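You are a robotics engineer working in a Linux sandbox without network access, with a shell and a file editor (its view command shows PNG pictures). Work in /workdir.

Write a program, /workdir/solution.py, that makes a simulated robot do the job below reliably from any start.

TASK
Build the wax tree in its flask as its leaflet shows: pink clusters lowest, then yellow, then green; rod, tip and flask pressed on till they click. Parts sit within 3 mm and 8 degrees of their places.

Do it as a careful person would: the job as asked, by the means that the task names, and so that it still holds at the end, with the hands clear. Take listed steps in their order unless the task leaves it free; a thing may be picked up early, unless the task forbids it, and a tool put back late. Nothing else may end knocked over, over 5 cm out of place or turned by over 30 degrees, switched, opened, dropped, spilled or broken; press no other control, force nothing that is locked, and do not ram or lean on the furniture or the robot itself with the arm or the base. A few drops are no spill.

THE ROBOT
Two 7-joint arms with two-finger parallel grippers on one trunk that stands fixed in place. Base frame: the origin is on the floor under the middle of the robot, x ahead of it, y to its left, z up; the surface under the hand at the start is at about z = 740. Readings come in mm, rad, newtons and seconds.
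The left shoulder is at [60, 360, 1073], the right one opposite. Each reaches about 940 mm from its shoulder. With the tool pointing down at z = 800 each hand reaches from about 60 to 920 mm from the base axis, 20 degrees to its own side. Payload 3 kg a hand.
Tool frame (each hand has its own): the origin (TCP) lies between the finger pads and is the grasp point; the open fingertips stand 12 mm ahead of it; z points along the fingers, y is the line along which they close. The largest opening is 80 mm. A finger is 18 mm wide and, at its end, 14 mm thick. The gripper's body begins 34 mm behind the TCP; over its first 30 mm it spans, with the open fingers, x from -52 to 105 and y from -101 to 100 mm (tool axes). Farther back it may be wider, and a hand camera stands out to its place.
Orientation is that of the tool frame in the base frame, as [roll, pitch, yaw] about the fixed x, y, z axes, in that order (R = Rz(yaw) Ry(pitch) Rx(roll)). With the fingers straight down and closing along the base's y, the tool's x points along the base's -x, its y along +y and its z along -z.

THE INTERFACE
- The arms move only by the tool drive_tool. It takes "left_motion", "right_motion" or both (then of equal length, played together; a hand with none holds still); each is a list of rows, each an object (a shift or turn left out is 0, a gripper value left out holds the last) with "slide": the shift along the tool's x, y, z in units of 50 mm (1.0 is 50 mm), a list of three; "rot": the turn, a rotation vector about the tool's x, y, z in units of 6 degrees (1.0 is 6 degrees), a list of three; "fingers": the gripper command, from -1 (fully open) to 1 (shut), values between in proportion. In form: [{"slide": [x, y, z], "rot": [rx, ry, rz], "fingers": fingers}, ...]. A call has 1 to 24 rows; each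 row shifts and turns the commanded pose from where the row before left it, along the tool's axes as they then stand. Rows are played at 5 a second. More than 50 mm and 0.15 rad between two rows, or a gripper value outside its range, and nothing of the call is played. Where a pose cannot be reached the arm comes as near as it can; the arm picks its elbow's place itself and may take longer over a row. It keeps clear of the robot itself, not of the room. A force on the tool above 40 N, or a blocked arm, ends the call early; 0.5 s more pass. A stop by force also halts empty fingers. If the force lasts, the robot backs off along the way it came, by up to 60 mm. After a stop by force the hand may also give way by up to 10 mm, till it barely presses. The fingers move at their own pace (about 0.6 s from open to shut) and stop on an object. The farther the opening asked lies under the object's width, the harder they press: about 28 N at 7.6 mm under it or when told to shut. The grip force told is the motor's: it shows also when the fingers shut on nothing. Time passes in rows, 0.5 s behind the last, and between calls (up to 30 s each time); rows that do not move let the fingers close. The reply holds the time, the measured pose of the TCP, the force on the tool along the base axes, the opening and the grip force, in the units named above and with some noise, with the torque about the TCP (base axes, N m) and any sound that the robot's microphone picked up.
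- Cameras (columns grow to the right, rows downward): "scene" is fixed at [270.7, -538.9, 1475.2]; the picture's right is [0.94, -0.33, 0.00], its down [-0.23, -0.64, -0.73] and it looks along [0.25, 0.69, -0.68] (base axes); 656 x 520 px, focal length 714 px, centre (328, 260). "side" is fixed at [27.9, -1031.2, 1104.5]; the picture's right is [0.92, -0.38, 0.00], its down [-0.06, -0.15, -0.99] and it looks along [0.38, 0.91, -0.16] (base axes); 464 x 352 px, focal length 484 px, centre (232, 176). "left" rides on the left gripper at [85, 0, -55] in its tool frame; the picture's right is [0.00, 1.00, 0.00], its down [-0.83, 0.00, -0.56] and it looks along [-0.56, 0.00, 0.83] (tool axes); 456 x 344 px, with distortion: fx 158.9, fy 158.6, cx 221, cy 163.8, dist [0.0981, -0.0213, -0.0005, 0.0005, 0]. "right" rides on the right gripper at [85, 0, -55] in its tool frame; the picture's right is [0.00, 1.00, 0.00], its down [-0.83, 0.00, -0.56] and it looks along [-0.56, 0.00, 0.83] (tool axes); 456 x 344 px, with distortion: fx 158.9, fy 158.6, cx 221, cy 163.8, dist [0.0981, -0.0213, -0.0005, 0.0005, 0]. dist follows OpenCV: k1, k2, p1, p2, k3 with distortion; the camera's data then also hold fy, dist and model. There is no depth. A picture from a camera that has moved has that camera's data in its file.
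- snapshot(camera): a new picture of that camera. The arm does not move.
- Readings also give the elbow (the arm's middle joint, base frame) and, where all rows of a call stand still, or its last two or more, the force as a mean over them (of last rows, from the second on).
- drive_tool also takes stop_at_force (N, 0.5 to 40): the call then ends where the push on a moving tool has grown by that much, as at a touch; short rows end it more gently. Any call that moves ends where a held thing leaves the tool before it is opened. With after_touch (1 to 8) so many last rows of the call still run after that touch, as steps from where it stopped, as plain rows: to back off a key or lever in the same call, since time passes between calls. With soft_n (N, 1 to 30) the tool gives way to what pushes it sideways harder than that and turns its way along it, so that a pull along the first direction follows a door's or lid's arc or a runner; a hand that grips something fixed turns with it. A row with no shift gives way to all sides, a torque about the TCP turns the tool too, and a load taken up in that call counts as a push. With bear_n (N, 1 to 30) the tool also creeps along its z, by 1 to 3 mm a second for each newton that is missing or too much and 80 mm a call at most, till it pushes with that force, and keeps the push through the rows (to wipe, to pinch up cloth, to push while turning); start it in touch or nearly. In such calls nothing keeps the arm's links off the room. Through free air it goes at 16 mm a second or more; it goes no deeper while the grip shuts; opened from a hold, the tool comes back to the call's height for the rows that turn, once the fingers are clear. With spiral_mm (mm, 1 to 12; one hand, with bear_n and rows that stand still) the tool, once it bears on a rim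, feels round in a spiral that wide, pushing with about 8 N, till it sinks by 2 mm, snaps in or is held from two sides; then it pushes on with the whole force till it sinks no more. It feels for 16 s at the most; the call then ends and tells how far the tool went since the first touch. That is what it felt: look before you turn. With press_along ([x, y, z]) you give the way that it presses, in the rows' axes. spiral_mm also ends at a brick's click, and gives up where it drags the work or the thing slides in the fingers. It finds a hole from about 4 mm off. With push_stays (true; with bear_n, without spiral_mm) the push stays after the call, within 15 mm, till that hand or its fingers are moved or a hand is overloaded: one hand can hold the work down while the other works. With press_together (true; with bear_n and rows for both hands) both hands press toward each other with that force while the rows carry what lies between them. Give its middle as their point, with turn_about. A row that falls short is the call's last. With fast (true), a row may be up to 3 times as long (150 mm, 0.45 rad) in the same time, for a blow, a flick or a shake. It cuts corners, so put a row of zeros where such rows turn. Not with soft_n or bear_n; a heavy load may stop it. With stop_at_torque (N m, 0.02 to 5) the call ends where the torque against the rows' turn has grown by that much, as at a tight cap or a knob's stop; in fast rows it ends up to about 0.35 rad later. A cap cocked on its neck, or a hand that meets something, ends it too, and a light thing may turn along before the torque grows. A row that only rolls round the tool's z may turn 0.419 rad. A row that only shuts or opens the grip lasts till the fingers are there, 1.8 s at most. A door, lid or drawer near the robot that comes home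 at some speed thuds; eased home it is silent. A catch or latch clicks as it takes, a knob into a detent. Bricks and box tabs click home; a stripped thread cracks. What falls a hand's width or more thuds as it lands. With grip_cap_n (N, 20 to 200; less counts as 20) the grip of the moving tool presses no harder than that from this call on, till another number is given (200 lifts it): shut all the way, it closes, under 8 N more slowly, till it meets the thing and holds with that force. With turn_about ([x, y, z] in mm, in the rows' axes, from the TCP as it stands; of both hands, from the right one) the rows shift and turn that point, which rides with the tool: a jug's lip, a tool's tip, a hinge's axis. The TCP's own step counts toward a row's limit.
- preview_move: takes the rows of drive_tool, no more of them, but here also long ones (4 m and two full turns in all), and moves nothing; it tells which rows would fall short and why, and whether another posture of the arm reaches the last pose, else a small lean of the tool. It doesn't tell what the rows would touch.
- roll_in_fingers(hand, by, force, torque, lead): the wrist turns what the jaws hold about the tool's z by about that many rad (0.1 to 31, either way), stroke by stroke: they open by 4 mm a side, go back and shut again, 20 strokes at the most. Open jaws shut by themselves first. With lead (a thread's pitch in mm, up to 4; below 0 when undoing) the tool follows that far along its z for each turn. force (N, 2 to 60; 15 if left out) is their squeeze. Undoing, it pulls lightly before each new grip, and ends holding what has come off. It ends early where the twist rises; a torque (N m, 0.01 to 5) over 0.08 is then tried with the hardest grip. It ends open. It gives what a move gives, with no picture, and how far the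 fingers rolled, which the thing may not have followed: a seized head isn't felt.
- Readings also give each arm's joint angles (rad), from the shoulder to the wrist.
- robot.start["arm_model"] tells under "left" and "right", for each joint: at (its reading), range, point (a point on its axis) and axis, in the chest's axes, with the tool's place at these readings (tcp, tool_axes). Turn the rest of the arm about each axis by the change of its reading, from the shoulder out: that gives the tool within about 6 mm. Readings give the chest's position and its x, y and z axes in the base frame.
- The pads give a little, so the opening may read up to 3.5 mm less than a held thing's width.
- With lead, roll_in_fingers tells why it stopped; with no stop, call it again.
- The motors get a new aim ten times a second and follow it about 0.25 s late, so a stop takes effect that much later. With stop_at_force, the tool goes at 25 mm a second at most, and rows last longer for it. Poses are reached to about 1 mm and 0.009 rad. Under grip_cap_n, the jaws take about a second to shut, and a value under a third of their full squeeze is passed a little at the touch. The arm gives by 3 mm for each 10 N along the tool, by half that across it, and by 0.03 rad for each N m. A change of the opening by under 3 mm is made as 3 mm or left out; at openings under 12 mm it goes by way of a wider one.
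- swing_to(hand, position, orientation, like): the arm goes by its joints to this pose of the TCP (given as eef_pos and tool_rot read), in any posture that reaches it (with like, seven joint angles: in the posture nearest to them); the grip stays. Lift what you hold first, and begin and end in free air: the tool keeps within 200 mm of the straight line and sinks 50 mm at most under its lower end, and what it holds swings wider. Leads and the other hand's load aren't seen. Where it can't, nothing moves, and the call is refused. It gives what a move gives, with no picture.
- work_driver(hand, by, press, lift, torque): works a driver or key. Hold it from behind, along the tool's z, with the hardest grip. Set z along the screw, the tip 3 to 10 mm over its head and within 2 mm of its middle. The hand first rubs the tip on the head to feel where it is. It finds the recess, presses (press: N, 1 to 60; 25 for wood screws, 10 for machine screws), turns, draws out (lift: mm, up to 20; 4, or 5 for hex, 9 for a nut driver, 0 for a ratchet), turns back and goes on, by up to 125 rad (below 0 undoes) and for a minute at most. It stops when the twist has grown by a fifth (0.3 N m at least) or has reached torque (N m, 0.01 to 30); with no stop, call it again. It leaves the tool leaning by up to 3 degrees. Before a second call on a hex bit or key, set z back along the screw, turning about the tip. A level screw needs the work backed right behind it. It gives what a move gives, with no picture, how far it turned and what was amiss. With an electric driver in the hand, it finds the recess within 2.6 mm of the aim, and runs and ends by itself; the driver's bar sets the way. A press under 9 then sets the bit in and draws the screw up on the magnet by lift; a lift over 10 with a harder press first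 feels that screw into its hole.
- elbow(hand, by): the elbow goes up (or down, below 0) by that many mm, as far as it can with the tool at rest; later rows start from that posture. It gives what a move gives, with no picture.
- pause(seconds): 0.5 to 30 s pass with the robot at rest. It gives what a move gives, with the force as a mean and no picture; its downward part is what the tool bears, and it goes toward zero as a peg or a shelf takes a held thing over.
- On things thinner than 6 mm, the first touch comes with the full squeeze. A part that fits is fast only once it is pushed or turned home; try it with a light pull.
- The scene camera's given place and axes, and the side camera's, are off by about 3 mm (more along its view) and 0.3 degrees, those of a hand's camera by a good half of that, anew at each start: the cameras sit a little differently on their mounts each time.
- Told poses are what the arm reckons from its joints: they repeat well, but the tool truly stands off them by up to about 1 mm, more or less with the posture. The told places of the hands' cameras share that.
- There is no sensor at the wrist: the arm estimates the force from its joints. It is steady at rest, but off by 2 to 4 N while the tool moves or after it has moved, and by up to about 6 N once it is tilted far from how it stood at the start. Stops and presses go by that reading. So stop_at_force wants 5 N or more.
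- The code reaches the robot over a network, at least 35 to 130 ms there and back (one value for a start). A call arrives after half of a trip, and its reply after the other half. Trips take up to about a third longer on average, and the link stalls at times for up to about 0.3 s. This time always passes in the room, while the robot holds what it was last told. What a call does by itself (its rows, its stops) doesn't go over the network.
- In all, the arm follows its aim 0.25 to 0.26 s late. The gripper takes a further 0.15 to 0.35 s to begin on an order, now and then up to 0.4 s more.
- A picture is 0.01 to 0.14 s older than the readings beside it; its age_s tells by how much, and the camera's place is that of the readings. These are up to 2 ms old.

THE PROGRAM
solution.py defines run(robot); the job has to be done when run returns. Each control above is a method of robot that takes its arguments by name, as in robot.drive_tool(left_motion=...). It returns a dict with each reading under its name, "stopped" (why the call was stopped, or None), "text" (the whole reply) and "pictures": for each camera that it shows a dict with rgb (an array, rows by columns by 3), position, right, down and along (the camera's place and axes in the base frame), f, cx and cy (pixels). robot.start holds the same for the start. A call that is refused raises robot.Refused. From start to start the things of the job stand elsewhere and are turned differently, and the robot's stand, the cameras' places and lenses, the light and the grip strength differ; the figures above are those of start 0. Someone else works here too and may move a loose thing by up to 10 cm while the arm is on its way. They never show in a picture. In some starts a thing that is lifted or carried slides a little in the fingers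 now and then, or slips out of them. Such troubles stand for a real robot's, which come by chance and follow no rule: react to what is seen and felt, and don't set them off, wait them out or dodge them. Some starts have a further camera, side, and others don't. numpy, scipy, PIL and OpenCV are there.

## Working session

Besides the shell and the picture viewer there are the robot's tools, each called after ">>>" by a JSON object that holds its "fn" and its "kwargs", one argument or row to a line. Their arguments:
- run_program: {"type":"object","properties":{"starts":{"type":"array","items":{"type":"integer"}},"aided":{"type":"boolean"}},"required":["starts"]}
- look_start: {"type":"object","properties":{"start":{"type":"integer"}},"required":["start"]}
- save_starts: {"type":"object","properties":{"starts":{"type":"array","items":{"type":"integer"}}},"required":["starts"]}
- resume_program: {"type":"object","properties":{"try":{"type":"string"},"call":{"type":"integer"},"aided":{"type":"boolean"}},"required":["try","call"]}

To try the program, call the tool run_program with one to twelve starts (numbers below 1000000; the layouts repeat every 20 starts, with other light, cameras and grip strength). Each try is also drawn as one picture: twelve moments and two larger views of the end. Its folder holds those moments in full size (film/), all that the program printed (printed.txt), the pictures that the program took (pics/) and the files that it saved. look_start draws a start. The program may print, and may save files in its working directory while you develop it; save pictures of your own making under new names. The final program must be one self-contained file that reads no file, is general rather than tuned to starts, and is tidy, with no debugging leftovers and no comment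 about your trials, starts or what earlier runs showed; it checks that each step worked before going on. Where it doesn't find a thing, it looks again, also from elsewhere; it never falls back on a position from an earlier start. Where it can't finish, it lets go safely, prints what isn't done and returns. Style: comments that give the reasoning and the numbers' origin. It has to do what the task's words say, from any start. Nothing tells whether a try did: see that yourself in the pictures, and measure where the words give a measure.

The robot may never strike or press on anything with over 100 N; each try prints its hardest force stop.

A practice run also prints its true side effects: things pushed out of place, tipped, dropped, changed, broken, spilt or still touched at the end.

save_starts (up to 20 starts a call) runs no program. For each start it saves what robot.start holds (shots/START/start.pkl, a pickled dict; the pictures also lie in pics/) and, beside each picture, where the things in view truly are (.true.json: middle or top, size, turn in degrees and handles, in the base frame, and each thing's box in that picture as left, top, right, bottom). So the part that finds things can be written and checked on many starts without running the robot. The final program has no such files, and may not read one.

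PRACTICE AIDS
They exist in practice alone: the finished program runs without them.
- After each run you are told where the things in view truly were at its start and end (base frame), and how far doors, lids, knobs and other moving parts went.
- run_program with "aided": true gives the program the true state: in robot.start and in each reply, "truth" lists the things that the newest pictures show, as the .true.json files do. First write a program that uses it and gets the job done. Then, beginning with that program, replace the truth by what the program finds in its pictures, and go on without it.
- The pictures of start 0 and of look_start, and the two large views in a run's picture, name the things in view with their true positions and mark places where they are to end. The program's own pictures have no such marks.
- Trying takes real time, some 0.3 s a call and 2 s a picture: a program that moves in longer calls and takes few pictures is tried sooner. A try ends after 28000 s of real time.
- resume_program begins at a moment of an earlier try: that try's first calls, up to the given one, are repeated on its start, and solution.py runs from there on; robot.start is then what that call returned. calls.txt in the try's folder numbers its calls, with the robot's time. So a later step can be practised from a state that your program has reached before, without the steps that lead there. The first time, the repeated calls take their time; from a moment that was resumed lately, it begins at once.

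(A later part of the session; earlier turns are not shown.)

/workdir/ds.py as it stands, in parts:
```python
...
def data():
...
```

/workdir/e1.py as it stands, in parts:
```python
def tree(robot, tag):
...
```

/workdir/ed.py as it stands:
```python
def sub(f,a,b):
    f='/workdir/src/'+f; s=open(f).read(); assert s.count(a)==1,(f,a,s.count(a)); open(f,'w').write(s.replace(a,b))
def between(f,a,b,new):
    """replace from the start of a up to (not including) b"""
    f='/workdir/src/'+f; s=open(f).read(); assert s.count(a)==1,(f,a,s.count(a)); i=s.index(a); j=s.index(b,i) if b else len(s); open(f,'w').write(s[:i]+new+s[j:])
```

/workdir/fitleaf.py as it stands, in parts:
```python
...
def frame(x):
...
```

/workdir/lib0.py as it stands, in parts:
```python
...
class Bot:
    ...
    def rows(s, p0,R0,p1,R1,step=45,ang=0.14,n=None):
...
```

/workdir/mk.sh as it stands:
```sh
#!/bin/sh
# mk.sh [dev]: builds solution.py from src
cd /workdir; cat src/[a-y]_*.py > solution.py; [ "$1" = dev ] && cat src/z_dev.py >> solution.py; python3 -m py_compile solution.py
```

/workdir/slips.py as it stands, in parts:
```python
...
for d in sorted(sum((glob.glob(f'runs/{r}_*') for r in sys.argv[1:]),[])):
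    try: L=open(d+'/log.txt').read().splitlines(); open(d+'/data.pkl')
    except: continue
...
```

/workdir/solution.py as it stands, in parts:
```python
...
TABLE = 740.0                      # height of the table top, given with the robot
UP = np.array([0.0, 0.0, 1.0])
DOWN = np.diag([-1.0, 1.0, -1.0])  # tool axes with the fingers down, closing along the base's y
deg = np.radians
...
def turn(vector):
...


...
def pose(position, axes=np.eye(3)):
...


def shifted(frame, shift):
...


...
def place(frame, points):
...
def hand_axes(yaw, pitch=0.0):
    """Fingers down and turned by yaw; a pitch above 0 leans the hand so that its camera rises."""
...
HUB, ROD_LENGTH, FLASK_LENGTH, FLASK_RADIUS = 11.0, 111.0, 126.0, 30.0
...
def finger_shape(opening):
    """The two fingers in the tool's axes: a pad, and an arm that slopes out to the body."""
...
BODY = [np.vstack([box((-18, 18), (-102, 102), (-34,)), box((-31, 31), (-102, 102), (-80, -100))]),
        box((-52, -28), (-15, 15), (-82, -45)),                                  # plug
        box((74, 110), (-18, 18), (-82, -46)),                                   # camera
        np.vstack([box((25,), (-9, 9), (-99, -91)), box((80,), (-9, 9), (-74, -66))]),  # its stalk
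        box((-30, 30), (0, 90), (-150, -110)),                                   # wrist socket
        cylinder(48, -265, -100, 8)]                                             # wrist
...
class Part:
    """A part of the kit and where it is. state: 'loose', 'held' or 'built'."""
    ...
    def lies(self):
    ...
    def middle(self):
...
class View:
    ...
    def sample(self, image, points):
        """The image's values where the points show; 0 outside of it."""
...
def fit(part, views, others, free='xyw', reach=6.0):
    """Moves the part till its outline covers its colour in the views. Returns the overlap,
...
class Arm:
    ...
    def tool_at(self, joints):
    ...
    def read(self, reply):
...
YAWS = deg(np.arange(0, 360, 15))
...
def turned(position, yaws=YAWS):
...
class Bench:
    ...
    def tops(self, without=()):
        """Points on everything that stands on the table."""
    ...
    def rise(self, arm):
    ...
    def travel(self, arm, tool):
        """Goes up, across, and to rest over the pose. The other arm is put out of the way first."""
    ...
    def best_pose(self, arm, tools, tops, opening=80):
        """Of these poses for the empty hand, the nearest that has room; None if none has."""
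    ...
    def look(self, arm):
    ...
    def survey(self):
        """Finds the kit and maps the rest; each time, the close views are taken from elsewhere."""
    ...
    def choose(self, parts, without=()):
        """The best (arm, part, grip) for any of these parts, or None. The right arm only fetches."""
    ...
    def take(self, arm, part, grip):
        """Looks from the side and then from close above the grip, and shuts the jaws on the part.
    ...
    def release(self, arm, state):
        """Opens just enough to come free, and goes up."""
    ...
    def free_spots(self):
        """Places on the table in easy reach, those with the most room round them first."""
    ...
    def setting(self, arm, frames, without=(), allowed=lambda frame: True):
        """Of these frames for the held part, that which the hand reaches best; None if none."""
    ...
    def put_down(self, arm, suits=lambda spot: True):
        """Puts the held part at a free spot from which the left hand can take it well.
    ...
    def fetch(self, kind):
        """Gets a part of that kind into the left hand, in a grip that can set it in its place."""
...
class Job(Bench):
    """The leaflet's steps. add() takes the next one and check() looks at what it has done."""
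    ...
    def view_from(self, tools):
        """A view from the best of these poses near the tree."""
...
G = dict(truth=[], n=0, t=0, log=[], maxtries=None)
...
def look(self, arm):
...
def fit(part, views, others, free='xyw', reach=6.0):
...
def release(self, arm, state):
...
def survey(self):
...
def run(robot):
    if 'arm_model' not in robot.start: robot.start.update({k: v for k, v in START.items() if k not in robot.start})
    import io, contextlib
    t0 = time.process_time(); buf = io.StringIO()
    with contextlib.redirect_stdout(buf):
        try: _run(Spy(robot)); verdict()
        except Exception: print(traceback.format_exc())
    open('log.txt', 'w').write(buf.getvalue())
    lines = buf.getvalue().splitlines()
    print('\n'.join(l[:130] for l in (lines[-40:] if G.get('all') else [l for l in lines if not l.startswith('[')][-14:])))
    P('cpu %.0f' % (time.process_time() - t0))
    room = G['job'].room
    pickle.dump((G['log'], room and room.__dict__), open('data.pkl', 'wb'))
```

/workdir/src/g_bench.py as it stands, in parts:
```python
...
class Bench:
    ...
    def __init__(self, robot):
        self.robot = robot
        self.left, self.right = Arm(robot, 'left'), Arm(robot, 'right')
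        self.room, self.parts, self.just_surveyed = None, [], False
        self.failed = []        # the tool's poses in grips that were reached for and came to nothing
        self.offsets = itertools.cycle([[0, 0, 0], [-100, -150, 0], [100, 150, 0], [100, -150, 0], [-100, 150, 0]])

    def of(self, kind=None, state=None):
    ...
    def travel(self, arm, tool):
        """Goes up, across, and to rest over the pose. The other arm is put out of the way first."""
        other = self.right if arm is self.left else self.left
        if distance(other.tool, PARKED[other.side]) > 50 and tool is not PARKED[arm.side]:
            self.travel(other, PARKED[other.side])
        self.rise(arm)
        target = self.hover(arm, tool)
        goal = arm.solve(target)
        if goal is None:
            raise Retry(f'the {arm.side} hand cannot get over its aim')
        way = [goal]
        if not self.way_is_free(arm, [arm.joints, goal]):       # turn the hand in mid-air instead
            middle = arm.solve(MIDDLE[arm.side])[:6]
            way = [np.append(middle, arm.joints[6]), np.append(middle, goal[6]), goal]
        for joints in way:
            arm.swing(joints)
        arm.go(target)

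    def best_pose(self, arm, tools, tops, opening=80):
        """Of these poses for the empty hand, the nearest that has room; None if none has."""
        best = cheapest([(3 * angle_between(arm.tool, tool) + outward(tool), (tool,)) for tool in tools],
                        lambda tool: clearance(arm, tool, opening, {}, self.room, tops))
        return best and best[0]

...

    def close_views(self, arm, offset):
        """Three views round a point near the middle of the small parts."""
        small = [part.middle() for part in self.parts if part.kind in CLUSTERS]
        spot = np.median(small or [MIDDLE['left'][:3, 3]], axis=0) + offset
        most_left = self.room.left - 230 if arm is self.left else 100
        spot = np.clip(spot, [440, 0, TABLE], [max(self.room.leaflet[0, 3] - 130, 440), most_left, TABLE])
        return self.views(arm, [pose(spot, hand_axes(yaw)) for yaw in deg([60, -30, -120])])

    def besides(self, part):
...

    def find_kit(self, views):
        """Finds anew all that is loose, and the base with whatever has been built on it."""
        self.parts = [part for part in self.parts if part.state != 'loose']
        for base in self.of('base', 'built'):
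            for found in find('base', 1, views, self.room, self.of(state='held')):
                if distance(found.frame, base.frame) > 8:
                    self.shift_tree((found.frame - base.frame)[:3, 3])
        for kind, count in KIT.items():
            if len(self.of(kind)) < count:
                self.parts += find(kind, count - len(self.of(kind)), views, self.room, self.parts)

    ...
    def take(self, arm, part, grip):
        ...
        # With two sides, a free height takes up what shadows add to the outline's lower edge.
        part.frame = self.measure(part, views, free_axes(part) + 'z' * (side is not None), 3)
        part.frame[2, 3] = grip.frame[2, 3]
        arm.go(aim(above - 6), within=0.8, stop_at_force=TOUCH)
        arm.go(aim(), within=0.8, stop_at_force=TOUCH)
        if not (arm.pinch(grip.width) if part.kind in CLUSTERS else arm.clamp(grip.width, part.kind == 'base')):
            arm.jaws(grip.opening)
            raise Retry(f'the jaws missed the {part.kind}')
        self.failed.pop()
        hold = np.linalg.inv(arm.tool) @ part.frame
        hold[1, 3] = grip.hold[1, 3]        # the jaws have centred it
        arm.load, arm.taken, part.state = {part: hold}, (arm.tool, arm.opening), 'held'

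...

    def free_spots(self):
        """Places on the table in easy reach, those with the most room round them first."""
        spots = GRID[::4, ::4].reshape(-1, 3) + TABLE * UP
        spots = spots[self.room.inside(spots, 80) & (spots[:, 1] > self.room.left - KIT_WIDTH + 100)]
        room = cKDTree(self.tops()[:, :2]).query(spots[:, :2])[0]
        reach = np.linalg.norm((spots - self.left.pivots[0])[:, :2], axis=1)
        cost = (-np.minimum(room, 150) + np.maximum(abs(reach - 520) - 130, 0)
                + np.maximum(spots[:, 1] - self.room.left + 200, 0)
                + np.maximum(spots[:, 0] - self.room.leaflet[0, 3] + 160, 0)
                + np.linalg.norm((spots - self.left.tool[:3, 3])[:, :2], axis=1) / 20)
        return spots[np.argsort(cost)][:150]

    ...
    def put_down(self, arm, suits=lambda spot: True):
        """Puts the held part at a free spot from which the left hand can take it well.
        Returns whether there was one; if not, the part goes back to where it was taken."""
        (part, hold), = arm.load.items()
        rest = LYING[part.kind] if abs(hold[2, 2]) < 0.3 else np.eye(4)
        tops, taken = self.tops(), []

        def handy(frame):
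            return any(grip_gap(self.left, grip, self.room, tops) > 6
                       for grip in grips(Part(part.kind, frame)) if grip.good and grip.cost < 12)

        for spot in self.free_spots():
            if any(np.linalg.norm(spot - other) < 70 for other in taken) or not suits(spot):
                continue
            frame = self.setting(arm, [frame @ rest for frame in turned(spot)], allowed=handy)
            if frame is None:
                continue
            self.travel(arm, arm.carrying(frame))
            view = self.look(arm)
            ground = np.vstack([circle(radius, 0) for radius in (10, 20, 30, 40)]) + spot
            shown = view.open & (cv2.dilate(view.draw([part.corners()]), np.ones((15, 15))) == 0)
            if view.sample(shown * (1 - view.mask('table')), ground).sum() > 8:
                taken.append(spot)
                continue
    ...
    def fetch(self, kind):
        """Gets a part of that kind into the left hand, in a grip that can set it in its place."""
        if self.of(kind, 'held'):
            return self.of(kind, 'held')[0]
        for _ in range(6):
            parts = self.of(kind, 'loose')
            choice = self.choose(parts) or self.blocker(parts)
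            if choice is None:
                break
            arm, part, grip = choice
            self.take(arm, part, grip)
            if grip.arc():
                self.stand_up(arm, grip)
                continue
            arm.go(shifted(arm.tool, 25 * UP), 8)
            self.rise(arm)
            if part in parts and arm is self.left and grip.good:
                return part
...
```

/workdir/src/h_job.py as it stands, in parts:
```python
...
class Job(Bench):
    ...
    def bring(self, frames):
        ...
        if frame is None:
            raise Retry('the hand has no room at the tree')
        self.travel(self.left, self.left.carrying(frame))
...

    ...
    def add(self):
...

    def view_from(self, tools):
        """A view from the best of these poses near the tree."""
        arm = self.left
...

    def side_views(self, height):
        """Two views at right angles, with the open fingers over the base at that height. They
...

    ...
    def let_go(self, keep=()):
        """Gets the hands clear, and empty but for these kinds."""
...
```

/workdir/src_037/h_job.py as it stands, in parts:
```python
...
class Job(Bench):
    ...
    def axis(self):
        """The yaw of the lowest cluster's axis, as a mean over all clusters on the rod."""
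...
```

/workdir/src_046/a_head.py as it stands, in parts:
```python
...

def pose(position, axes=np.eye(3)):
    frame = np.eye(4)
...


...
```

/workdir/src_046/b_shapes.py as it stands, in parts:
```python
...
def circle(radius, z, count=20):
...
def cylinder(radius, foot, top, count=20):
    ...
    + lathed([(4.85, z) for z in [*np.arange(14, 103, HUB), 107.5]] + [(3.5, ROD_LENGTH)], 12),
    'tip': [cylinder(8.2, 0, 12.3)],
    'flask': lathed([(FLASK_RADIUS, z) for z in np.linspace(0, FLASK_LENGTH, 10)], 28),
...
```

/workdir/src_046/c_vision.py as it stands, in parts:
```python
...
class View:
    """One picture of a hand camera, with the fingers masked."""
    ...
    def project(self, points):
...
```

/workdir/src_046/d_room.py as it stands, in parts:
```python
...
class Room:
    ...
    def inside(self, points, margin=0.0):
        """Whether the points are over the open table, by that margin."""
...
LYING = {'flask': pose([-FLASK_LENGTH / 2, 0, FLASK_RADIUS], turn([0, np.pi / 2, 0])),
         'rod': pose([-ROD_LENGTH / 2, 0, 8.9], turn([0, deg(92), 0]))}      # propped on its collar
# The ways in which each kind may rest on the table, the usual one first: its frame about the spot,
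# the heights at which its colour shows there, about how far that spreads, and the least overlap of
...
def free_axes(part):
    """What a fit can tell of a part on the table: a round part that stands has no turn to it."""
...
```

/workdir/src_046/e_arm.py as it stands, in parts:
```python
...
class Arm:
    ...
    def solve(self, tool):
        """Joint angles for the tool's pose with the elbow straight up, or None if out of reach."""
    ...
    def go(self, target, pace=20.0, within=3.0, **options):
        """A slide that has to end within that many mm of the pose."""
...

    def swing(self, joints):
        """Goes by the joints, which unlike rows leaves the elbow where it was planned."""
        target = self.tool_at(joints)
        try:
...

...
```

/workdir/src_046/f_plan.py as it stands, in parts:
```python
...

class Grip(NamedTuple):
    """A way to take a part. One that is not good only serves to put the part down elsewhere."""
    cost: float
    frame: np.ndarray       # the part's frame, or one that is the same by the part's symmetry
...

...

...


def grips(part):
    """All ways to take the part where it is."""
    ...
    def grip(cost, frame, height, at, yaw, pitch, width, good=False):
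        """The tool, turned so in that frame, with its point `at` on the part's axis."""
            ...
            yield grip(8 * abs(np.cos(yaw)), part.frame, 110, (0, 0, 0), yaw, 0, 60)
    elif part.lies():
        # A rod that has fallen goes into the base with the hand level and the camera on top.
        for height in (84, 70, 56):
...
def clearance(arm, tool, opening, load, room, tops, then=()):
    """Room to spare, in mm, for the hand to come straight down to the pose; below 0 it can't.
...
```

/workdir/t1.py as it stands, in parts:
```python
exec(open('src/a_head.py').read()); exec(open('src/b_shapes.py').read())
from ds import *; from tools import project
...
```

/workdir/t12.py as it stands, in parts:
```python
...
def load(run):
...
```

View /workdir/v/a.png

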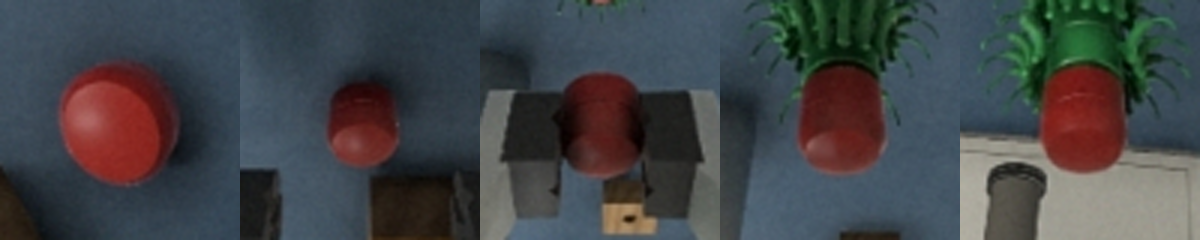

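```bash
cd /workdir; python3 - <<'EOF'
from ed import *
sub('d_room.py','''         'rod': pose([-ROD_LENGTH / 2, 0, 8.9], turn([0, deg(92), 0]))}      # propped on its collar
''','''         'tip': pose([-6, 0, 8.3], turn([0, np.pi / 2, 0])),
         'rod': pose([-ROD_LENGTH / 2, 0, 8.9], turn([0, deg(92), 0]))}      # propped on its collar
''')
sub('f_plan.py','''    elif part.lies():
''','''    elif kind == 'tip' and part.lies():
        # A tip that has fallen over is righted by leaning the other way.
        for pitch in (-45, -55):
            yield grip(0, part.frame, 8, (0, 0, 11.5), 0, pitch, 16.6)
    elif part.lies():
''')
sub('e_arm.py','''    def swing(self, joints):
        """Goes by the joints, which unlike rows leaves the elbow where it was planned."""
''','''    def swing(self, joints):
        """Goes by the joints, which unlike rows leaves the elbow where it was planned."""
''')
EOF
cat > e5.py <<'EOF'

def tframe(t):
    return t
def _run(robot):
    job = Job(robot); job.survey(); arm = job.left
    tr = lambda n: [(t['centre'], t['yaw'], t['tilt'], t.get('axes')) for t in (job.look(arm), G['truth'])[1] if t['name'] == n]
    for rep, (yaw, pitch) in enumerate([(0, 70), (-80, -70)]):
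        tip = job.fetch('tip'); spot = job.free_spots()[0]
        tool = pose(spot + 30 * UP, hand_axes(deg(yaw), deg(pitch)))
        if pitch < 0: tool = shifted(tool, 100 * UP)
        print('spot', spot, clearance(arm, tool, 30, {}, job.room, job.tops()))
        job.travel(arm, tool); arm.go(tool, stop_at_force=8); axis = tip.frame[:3, 2]; job.release(arm, 'loose')
        job.travel(arm, pose(spot, DOWN)); t = tr('wax tip')[0]; print('dropped', t, axis, [x for x in G['truth'] if x['name'] == 'wax tip'])
        job.survey()
        c = np.array([*t[0][:2], TABLE])
        for y in (0, 45, 90, -45, -90, -135):
            try: job.view_from([pose(c + 45 * UP, hand_axes(deg(y)))]); print('view', G['n'], end=' ')
            except Retry as e: print(e)
        job.parts = [p for p in job.parts if p.kind != 'tip']
        if abs(t[2] - 90) > 20: break
        tip = Part('tip', pose(c, turn(np.arctan2(axis[1], axis[0]) * UP)) @ LYING['tip']); job.parts.append(tip)
        ch = job.choose([tip]); job.take(*ch); arm.go(shifted(arm.tool, 25 * UP), 8); job.rise(arm); job.put_down(arm); print('righted', tr('wax tip'), tip.middle())
    # swing timing
    for d in (20, 40, 80, 160, 320):
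        job.travel(arm, pose([500, 300, 1050], DOWN)); t = G['t']; arm.swing(arm.solve(pose([500, 300 - d, 1050], DOWN))); print('swing', d, round(G['t'] - t, 2))
EOF
./mk.sh dev; cat e5.py >> solution.py; sed -i 's/l\[:130\] for l in (lines/l[:400] for l in (lines/' solution.py
```

```text
(no output)
```

>>> {"fn": "run_program", "kwargs": {
  "starts": [327],
  "aided": true
}}

```text
start 327: the program ran to its end; ended at 159 s after 89 calls; force stops 0; side effects: wax tip is still touched; picture: runs/049_start327/film.png
truly, at the start (base frame, mm): sprue base middle [435.0, 115.0, 748.0], turned -3.0 degrees; bead cluster middle [583.0, -111.0, 746.0], turned 25.0 degrees; bead cluster middle [445.0, 214.0, 746.0], turned -102.0 degrees; disc cluster middle [699.0, 73.0, 746.0], turned -14.0 degrees; disc cluster middle [445.0, -133.0, 746.0], turned 164.0 degrees; earring cluster middle [487.0, 313.0, 746.0], turned -110.0 degrees; earring cluster middle [604.0, 186.0, 746.0], turned -62.0 degrees; earring cluster middle [696.0, 194.0, 746.0], turned -171.0 degrees; earring cluster middle [506.0, 199.0, 746.0], turned -96.0 degrees; flask sleeve middle [403.0, 4.0, 757.0], turned 17.0 degrees; sprue rod middle [655.0, 20.0, 805.0], turned -90.0 degrees; wax tip middle [631.0, 68.0, 747.0], turned -11.0 degrees; casting flask middle [536.0, 68.0, 770.0], turned 81.0 degrees; hatch panel middle [640.0, -263.0, 786.0], turned 180.0 degrees; end plate middle [508.0, -280.0, 753.0], turned -90.0 degrees; barrel panel middle [640.0, -305.0, 786.0], turned 0.0 degrees
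truly, at the end (base frame, mm): sprue base middle [435.0, 115.0, 748.0], turned -3.0 degrees; bead cluster middle [583.0, -111.0, 746.0], turned 25.0 degrees; bead cluster middle [445.0, 214.0, 746.0], turned -102.0 degrees; disc cluster middle [699.0, 73.0, 746.0], turned -14.0 degrees; disc cluster middle [445.0, -133.0, 746.0], turned 164.0 degrees; earring cluster middle [487.0, 313.0, 746.0], turned -110.0 degrees; earring cluster middle [604.0, 186.0, 746.0], turned -62.0 degrees; earring cluster middle [696.0, 194.0, 746.0], turned -171.0 degrees; earring cluster middle [506.0, 199.0, 746.0], turned -96.0 degrees; flask sleeve middle [403.0, 4.0, 757.0], turned 17.0 degrees; sprue rod middle [655.0, 20.0, 806.0], turned -90.0 degrees; wax tip middle [523.0, 10.0, 860.0], turned -30.0 degrees; casting flask middle [630.0, 310.0, 770.0], turned 135.0 degrees; hatch panel middle [640.0, -263.0, 786.0], turned 180.0 degrees; end plate middle [508.0, -280.0, 753.0], turned -90.0 degrees; barrel panel middle [640.0, -305.0, 786.0], turned 0.0 degrees
spot [530.  10. 740.] -inf
Traceback (most recent call last):
  File "solution.py", line 1722, in run
    try: _run(Spy(robot)); verdict()
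         ~~~~^^^^^^^^^^^^
  File "solution.py", line 1741, in _run
    job.travel(arm, tool); arm.go(tool, stop_at_force=8); axis = tip.frame[:3, 2]; job.release(arm, 'loose')
                           ~~~~~~^^^^^^^^^^^^^^^^^^^^^^^
  File "solution.py", line 715, in go
    raise Retry(stopped)
<run_path>.Retry: stopped in row 4 (left hand): the force on the tool changed by as much as was asked; the commanded pose now lies on the row's line, as far along as the tool got

[89 159s] cpu 14
```

```bash
cd /workdir; python3 - <<'EOF'
s=open('e5.py').read()
a=s.index("        tip = job.fetch('tip'); spot"); b=s.index("        job.travel(arm, tool); arm.go")
s=s[:a]+'''        tip = job.fetch('tip')
        for spot in job.free_spots():
            f = job.setting(arm, [f @ pose([0, 0, 30], turn([0, deg(pitch), 0])) for f in turned(spot)])
            tools = [pose(spot + 25 * UP, hand_axes(y, deg(62))) for y in YAWS[rep::2]]
            tool = job.best_pose(arm, tools, job.tops(), 36)
            if tool is not None: break
'''+s[b:]
open('e5.py','w').write(s)
EOF
./mk.sh dev; cat e5.py >> solution.py; sed -i 's/l\[:130\] for l in (lines/l[:400] for l in (lines/' solution.py
```

```text
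(no output)
```

>>> {"fn": "run_program", "kwargs": {
  "starts": [337],
  "aided": true
}}

```text
start 337: the program ran to its end; ended at 98 s after 63 calls; force stops 0; side effects: wax tip is still touched; picture: runs/050_start337/film.png
truly, at the start (base frame, mm): sprue base middle [347.0, 125.0, 748.0], turned 34.0 degrees; bead cluster middle [452.0, 26.0, 746.0], turned -53.0 degrees; bead cluster middle [372.0, 336.0, 746.0], turned 48.0 degrees; disc cluster middle [435.0, 162.0, 746.0], turned 70.0 degrees; disc cluster middle [638.0, 329.0, 746.0], turned -124.0 degrees; earring cluster middle [368.0, -69.0, 746.0], turned -114.0 degrees; earring cluster middle [549.0, 113.0, 746.0], turned 108.0 degrees; earring cluster middle [627.0, 81.0, 746.0], turned -15.0 degrees; earring cluster middle [527.0, 295.0, 746.0], turned 170.0 degrees; flask sleeve middle [454.0, -142.0, 757.0], turned 9.0 degrees; sprue rod middle [555.0, 20.0, 805.0], turned -90.0 degrees; wax tip middle [308.0, 241.0, 747.0], turned 17.0 degrees; casting flask middle [601.0, -121.0, 770.0], turned 168.0 degrees; hatch panel middle [540.0, -263.0, 786.0], turned 180.0 degrees; barrel panel middle [540.0, -305.0, 786.0], turned 0.0 degrees; barrel panel middle [540.0, -343.0, 786.0], turned 0.0 degrees
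truly, at the end (base frame, mm): sprue base middle [347.0, 125.0, 748.0], turned 34.0 degrees; bead cluster middle [452.0, 26.0, 746.0], turned -53.0 degrees; bead cluster middle [372.0, 336.0, 746.0], turned 48.0 degrees; disc cluster middle [435.0, 162.0, 746.0], turned 70.0 degrees; disc cluster middle [638.0, 329.0, 746.0], turned -124.0 degrees; earring cluster middle [368.0, -69.0, 746.0], turned -114.0 degrees; earring cluster middle [549.0, 113.0, 746.0], turned 108.0 degrees; earring cluster middle [627.0, 81.0, 746.0], turned -15.0 degrees; earring cluster middle [527.0, 295.0, 746.0], turned 170.0 degrees; flask sleeve middle [454.0, -142.0, 757.0], turned 9.0 degrees; sprue rod middle [555.0, 20.0, 805.0], turned -90.0 degrees; wax tip middle [530.0, 210.0, 904.0], turned 18.0 degrees; casting flask middle [601.0, -121.0, 770.0], turned 168.0 degrees; wax tree leaflet middle [800.0, 154.0, 873.0], turned -89.0 degrees; bearing bush middle [308.0, -425.0, 748.0], turned -90.0 degrees; contact ring middle [365.0, -454.0, 746.0], turned -90.0 degrees
    ~~~~~~~~~~^^^^^^^^^^^
  File "solution.py", line 1014, in travel
    target = self.hover(arm, tool)
  File "solution.py", line 991, in hover
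    return shifted(tool, max(0, self.ceiling(arm) + 20 - self.lowest(arm, tool)) * UP)
                                                         ~~~~~~~~~~~^^^^^^^^^^^
  File "solution.py", line 978, in lowest
    return place(tool, np.vstack([piece for piece, _ in pieces]))[:, 2].min()
           ~~~~~^^^^^^^^^^^^^^^^^^^^^^^^^^^^^^^^^^^^^^^^^^^^^^^^^
  File "solution.py", line 57, in place
    return points @ frame[:3, :3].T + frame[:3, 3]
                    ~~~~~^^^^^^^^
TypeError: 'NoneType' object is not subscriptable

[63 98s] cpu 27
```

```bash
cd /workdir; python3 - <<'EOF'
s=open('e5.py').read()
s=s.replace("            f = job.setting(arm, [f @ pose([0, 0, 30], turn([0, deg(pitch), 0])) for f in turned(spot)])\n","").replace("spot + 25 * UP","spot + 42 * UP")
open('e5.py','w').write(s)
from ed import *
sub('f_plan.py','''        for pitch in (-45, -55):
            yield grip(0, part.frame, 8, (0, 0, 11.5), 0, pitch, 16.6)
''','''        yield grip(0, part.frame, 7.5, (0, 0, 11.5), 0, -45, 16.6)
''')
sub('g_bench.py','''        rest = LYING[part.kind] if abs(hold[2, 2]) < 0.3 else np.eye(4)
''','''        rest = LYING[part.kind] if abs(hold[2, 2]) < 0.3 else np.eye(4)
        if part.kind == 'tip' and hold[0, 2] > 0.6:
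            # The camera would meet the table before a fallen tip is upright. It drops the last bit.
            rest = pose(4 * UP, turn([0, deg(22), 0]))
''')
sub('g_bench.py','''            frame = self.setting(arm, [frame @ rest for frame in turned(spot)], allowed=handy)
''','''            frame = self.setting(arm, [frame @ rest for frame in turned(spot)], allowed=handy)
''')
EOF
./mk.sh; python3 - <<'EOF'
from solution import *
p=Part('tip',pose([500,100,TABLE])@LYING['tip'])
for g in grips(p):
    print(g.hold.round(2)); t=g.tool(); print(t.round(2))
    print('fingers',place(t,np.vstack(finger_shape(30)))[:,2].min()-TABLE,'body',place(t,np.vstack(BODY))[:,2].min()-TABLE)
    for a in (0,15,22,28):
        t=pose([500,100,TABLE+4],turn([0,deg(a),0]))@np.linalg.inv(g.hold)
        print(a,'fingers',place(t,np.vstack(finger_shape(30)))[:,2].min()-TABLE,'body',place(t,np.vstack(BODY))[:,2].min()-TABLE)
EOF
```

```text
[[-0.71 -0.   -0.71  5.3 ]
 [ 0.    1.    0.    0.  ]
 [ 0.71  0.   -0.71 16.8 ]
 [ 0.    0.    0.    1.  ]]
[[-7.1000e-01  0.0000e+00 -7.1000e-01  5.0963e+02]
 [ 0.0000e+00  1.0000e+00  0.0000e+00  1.0000e+02]
 [ 7.1000e-01  0.0000e+00 -7.1000e-01  7.5643e+02]
 [ 0.0000e+00  0.0000e+00  0.0000e+00  1.0000e+00]]
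fingers 1.5824855787277556 body 11.481980515339387
0 fingers 4.782485578727801 body -25.62310601229376
15 fingers 6.311430995275828 body 6.040904414773308
22 fingers 6.97704632612124 body 20.902483848946076
28 fingers 7.512609225955771 body 33.44874289481538
```

```bash
cd /workdir; python3 - <<'EOF'
from ed import *
sub('g_bench.py','''        if part.kind == 'tip' and hold[0, 2] > 0.6:
            # The camera would meet the table before a fallen tip is upright. It drops the last bit.
            rest = pose(4 * UP, turn([0, deg(22), 0]))
''','')
sub('g_bench.py','''        arm.load, arm.taken, part.state = {part: hold}''','''        if part.kind == 'tip' and part.lies():
            # The camera would meet the table before the tip is upright: it is let drop the last bit.
            hold = hold @ pose(-3 * UP, turn([0, deg(-22), 0]))
        arm.load, arm.taken, part.state = {part: hold}''')
EOF
./mk.sh dev; cat e5.py >> solution.py; sed -i 's/l\[:130\] for l in (lines/l[:400] for l in (lines/' solution.py
```

```text
(no output)
```

>>> {"fn": "run_program", "kwargs": {
  "starts": [337],
  "aided": true
}}

```text
start 337: the program ran to its end; ended at 249 s after 154 calls; force stops 0; side effects: none; picture: runs/051_start337/film.png
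truly, at the start (base frame, mm): sprue base middle [347.0, 125.0, 748.0], turned 34.0 degrees; bead cluster middle [452.0, 26.0, 746.0], turned -53.0 degrees; bead cluster middle [372.0, 336.0, 746.0], turned 48.0 degrees; disc cluster middle [435.0, 162.0, 746.0], turned 70.0 degrees; disc cluster middle [638.0, 329.0, 746.0], turned -124.0 degrees; earring cluster middle [368.0, -69.0, 746.0], turned -114.0 degrees; earring cluster middle [549.0, 113.0, 746.0], turned 108.0 degrees; earring cluster middle [627.0, 81.0, 746.0], turned -15.0 degrees; earring cluster middle [527.0, 295.0, 746.0], turned 170.0 degrees; flask sleeve middle [454.0, -142.0, 757.0], turned 9.0 degrees; sprue rod middle [555.0, 20.0, 805.0], turned -90.0 degrees; wax tip middle [308.0, 241.0, 747.0], turned 17.0 degrees; casting flask middle [601.0, -121.0, 770.0], turned 168.0 degrees; hatch panel middle [540.0, -263.0, 786.0], turned 180.0 degrees; barrel panel middle [540.0, -305.0, 786.0], turned 0.0 degrees; barrel panel middle [540.0, -343.0, 786.0], turned 0.0 degrees
truly, at the end (base frame, mm): sprue base middle [347.0, 125.0, 748.0], turned 34.0 degrees; bead cluster middle [452.0, 26.0, 746.0], turned -53.0 degrees; bead cluster middle [372.0, 336.0, 746.0], turned 48.0 degrees; disc cluster middle [435.0, 162.0, 746.0], turned 70.0 degrees; disc cluster middle [638.0, 329.0, 746.0], turned -124.0 degrees; earring cluster middle [368.0, -69.0, 746.0], turned -114.0 degrees; earring cluster middle [549.0, 113.0, 746.0], turned 108.0 degrees; earring cluster middle [627.0, 81.0, 746.0], turned -15.0 degrees; earring cluster middle [527.0, 295.0, 746.0], turned 170.0 degrees; flask sleeve middle [454.0, -142.0, 757.0], turned 9.0 degrees; sprue rod middle [555.0, 20.0, 805.0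], turned -90.0 degrees; wax tip middle [534.0, 199.0, 747.0], turned 95.0 degrees; casting flask middle [601.0, -121.0, 770.0], turned 168.0 degrees; hatch panel middle [540.0, -263.0, 786.0], turned 180.0 degrees; bearing bush middle [308.0, -425.0, 748.0], turned -90.0 degrees; contact ring middle [365.0, -454.0, 746.0], turned -90.0 degrees
dropped ([534.0, 199.0, 747.0], 95.0, 180, None) [ 0.4 -0.8  0.5] [{'name': 'wax tip', 'centre': [534.0, 199.0, 747.0], 'size': [17.0, 17.0, 15.0], 'yaw': 95.0, 'tilt': 180, 'foot_top_z': [740.0, 755.0]}]
view 108 view 114 view 120 view 126 view 132 view 138 swing 20 0.8
swing 40 0.9
swing 80 1.1
swing 160 2.1
swing 320 2.4

[154 249s] cpu 14
```

```bash
cd /workdir; cat > lk3.py <<'EOF'
# lk3.py RUNDIR name first_call maxdist [half]
import pickle,cv2,numpy as np,sys
log,_=pickle.load(open(sys.argv[1]+'/data.pkl','rb'))
exec(''.join(open('src/'+f).read() for f in ['a_head.py','b_shapes.py','c_vision.py']))
out=[]; h=int(sys.argv[5]) if len(sys.argv)>5 else 25
for e in log:
    t=[t for t in e[7] if t['name']==sys.argv[2]]
    if t and e[0]>=int(sys.argv[3]) and np.linalg.norm(np.array(t[0]['centre'])-e[2]['position'])<float(sys.argv[4]):
        pic={**e[2],'rgb':cv2.imdecode(e[2]['rgb'],1)[...,::-1]}
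        v=View(pic,e[3],e[4],e[5]); p=v.project(np.array(t[0]['centre'])).astype(int)
        if h<p[0]<455-h and h<p[1]<343-h:
            im=cv2.resize(pic['rgb'][p[1]-h:p[1]+h,p[0]-h:p[0]+h,::-1],(160,160),interpolation=cv2.INTER_CUBIC); cv2.putText(im,'%d t%d'%(e[0],t[0]['tilt']),(2,12),0,.4,(0,255,255)); out.append(im)
out=out[:21]
while len(out)%7: out.append(out[0]*0)
cv2.imwrite('v/a.png',np.vstack([np.hstack(out[i:i+7]) for i in range(0,len(out),7)]))
EOF
python3 lk3.py runs/051_start337 'wax tip' 70 300
```

```text
(no output)
```

View /workdir/v/a.png

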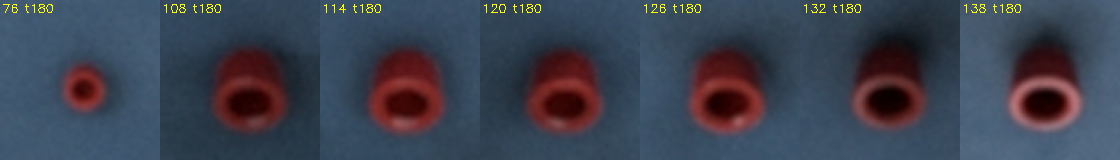

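```bash
cd /workdir; python3 - <<'EOF'
from ed import *
sub('b_shapes.py',"""    'tip': [cylinder(8.2, 0, 12.3)],""","""    'tip': [np.vstack([cylinder(8.2, 0, 12.3), circle(4, 14.5)])],""")
open('src/d_room.py','a').write('''

def tumbled_tip(spot, views, others):
    """The frame of a tip that may rest any way up. Its outline tells whether it stands or lies,
    and its bore, which shows darker than the rim round it, tells one end from the other."""
    def score(probe):
        overlap = fit(probe, views, others, free_axes(probe)) or 0
        rim, bore = (place(probe.frame, circle(radius, 0)) for radius in (6.7, 2))
        rays = [view.position - probe.frame[:3, 3] for view in views]
        darker = [np.mean(view.sample(view.shade, rim) - view.sample(view.shade, bore))
                  for view, ray in zip(views, rays) if -ray @ probe.frame[:3, 2] > 0.35 * np.linalg.norm(ray)]
        return overlap + 0.1 * sum(value - 0.25 for value in darker)

    frames = [pose(spot), pose(spot + 15 * UP, DOWN)]
    frames += [pose(spot, turn(yaw * UP)) @ LYING['tip'] for yaw in deg(np.arange(0, 360, 45))]
    return max((Part('tip', frame) for frame in frames), key=score).frame
''')
s=open('src/h_job.py').read(); a=s.index('    def view_from'); b=s.index('    def side_views')
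vf=s[a:b]; open('src/h_job.py','w').write(s[:a]+s[b:])
vf=vf.replace('the best of these poses near the tree.','the best of these poses, or from over it.').replace("'the hand has no room at the tree'","'the hand has no room to look'")
sub('g_bench.py','    def close_views(',vf+'    def close_views(')
sub('g_bench.py','    def find_kit(','''    def look_at_tip(self, tip):
        """Looks from all sides that have room at a tip which may have fallen."""
        spot, views = np.append(tip.middle()[:2], TABLE), []
        for yaws in np.split(YAWS, 4):
            tools = [pose(spot + 45 * UP, hand_axes(yaw)) for yaw in yaws[:3]]
            if self.best_pose(self.left, tools, self.tops()) is not None:
                views.append(self.view_from(tools))
        tip.frame = tumbled_tip(spot, views, self.besides(tip))

    def find_kit(''')
sub('g_bench.py','''            parts = self.of(kind, 'loose')
''','''            parts = self.of(kind, 'loose')
            for part in parts:
                if kind == 'tip' and kind in self.handled and part.middle()[2] < TABLE + 12:
                    self.look_at_tip(part)
''')
sub('g_bench.py','''        self.failed.pop()
''','''        self.failed.pop()
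        self.handled.add(part.kind)
''')
sub('g_bench.py','''        self.offsets =''','''        self.handled = set()    # the kinds that have been in a hand
        self.offsets =''')
sub('g_bench.py','''        if part.kind == 'tip' and part.lies():
            # The camera would meet the table before the tip is upright: it is let drop the last bit.
            hold = hold @ pose(-3 * UP, turn([0, deg(-22), 0]))
''','''        if part.kind == 'tip' and part.frame[2, 2] < 0.5:
            hold = TIPPING
''')
sub('f_plan.py','''    elif kind == 'tip' and part.lies():
        # A tip that has fallen over is righted by leaning the other way.
        yield grip(0, part.frame, 7.5, (0, 0, 11.5), 0, -45, 16.6)
''','''    elif kind == 'tip' and part.lies():
        yield grip(0, part.frame, 7.5, (0, 0, 11.5), 0, -45, 16.6)
    elif kind == 'tip' and part.frame[2, 2] < 0:
        for yaw in YAWS:
            yield grip(0, part.frame, 6.7, (0, 0, 11.5), yaw, -135, 16.6)
''')
sub('f_plan.py','''

class Grip(''','''# A tip that has tumbled is taken with the hand leaning by 45 degrees, and put down as if it stood
# in a hand that leans by 23 the other way, which is all that the camera allows over the table.
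# It falls the rest of the quarter turn.
TIPPING = np.linalg.inv(pose(10 * UP, hand_axes(0, deg(-23))) @ pose([0, 0, -11.5]))


class Grip(''')
sub('g_bench.py','''        for joints in way:
            arm.swing(joints)
''','''        for joints in way:
            if any(part.lies() for part in arm.load):
                # Slipping out at a swing's speed, it would roll far: it goes by slow rows.
                for stage in np.linspace(arm.joints, joints, 5)[1:]:
                    arm.go(arm.tool_at(stage), 10, within=10)
                    arm.swing(stage)
            else:
                arm.swing(joints)
''')
sub('g_bench.py','''    def free_spots(self):
''','''    def free_spots(self, margin):
''')
sub('g_bench.py','self.room.inside(spots, 80)','self.room.inside(spots, margin)')
sub('g_bench.py','''        rest = LYING[part.kind] if abs(hold[2, 2]) < 0.3 else np.eye(4)
''','''        rest, margin = (LYING[part.kind], 130) if abs(hold[2, 2]) < 0.3 else (np.eye(4), 80)
''')
sub('g_bench.py','for spot in self.free_spots():','for spot in self.free_spots(margin):')
EOF
cat > e5.py <<'EOF'

_tt = tumbled_tip
def tumbled_tip(spot, views, others):
    f = _tt(spot, views, others); print('TIP', G['n'], len(views), 'views: axis', f[:3, 2], 'mid', Part('tip', f).middle(), [(t['centre'], t['yaw'], t['tilt']) for t in G['truth'] if t['name'] == 'wax tip']); return f
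def _run(robot):
    job = Job(robot); job.survey(); arm = job.left
    for rep, pitch in enumerate([62, 50, 56, 45, 62]):
      try:
        tip = job.fetch('tip'); job.look(arm); print('in hand', [t['tilt'] for t in G['truth'] if t['name'] == 'wax tip'])
        for spot in job.free_spots(100):
            tools = [pose(spot + (42 if pitch > 55 else 30) * UP, hand_axes(y, deg(pitch))) for y in YAWS[rep::5]]
            tool = job.best_pose(arm, tools, job.tops(), 36)
            if tool is not None: break
        job.travel(arm, tool); arm.go(tool, stop_at_force=8); job.release(arm, 'loose')
      except Retry as e:
        print('Retry', G['n'], e); job.let_go()
      job.survey()
EOF
./mk.sh dev; cat e5.py >> solution.py; sed -i 's/l\[:130\] for l in (lines/l[:200] for l in (lines/; s/\[-14:\]/[-30:]/' solution.py
```

```text
(no output)
```

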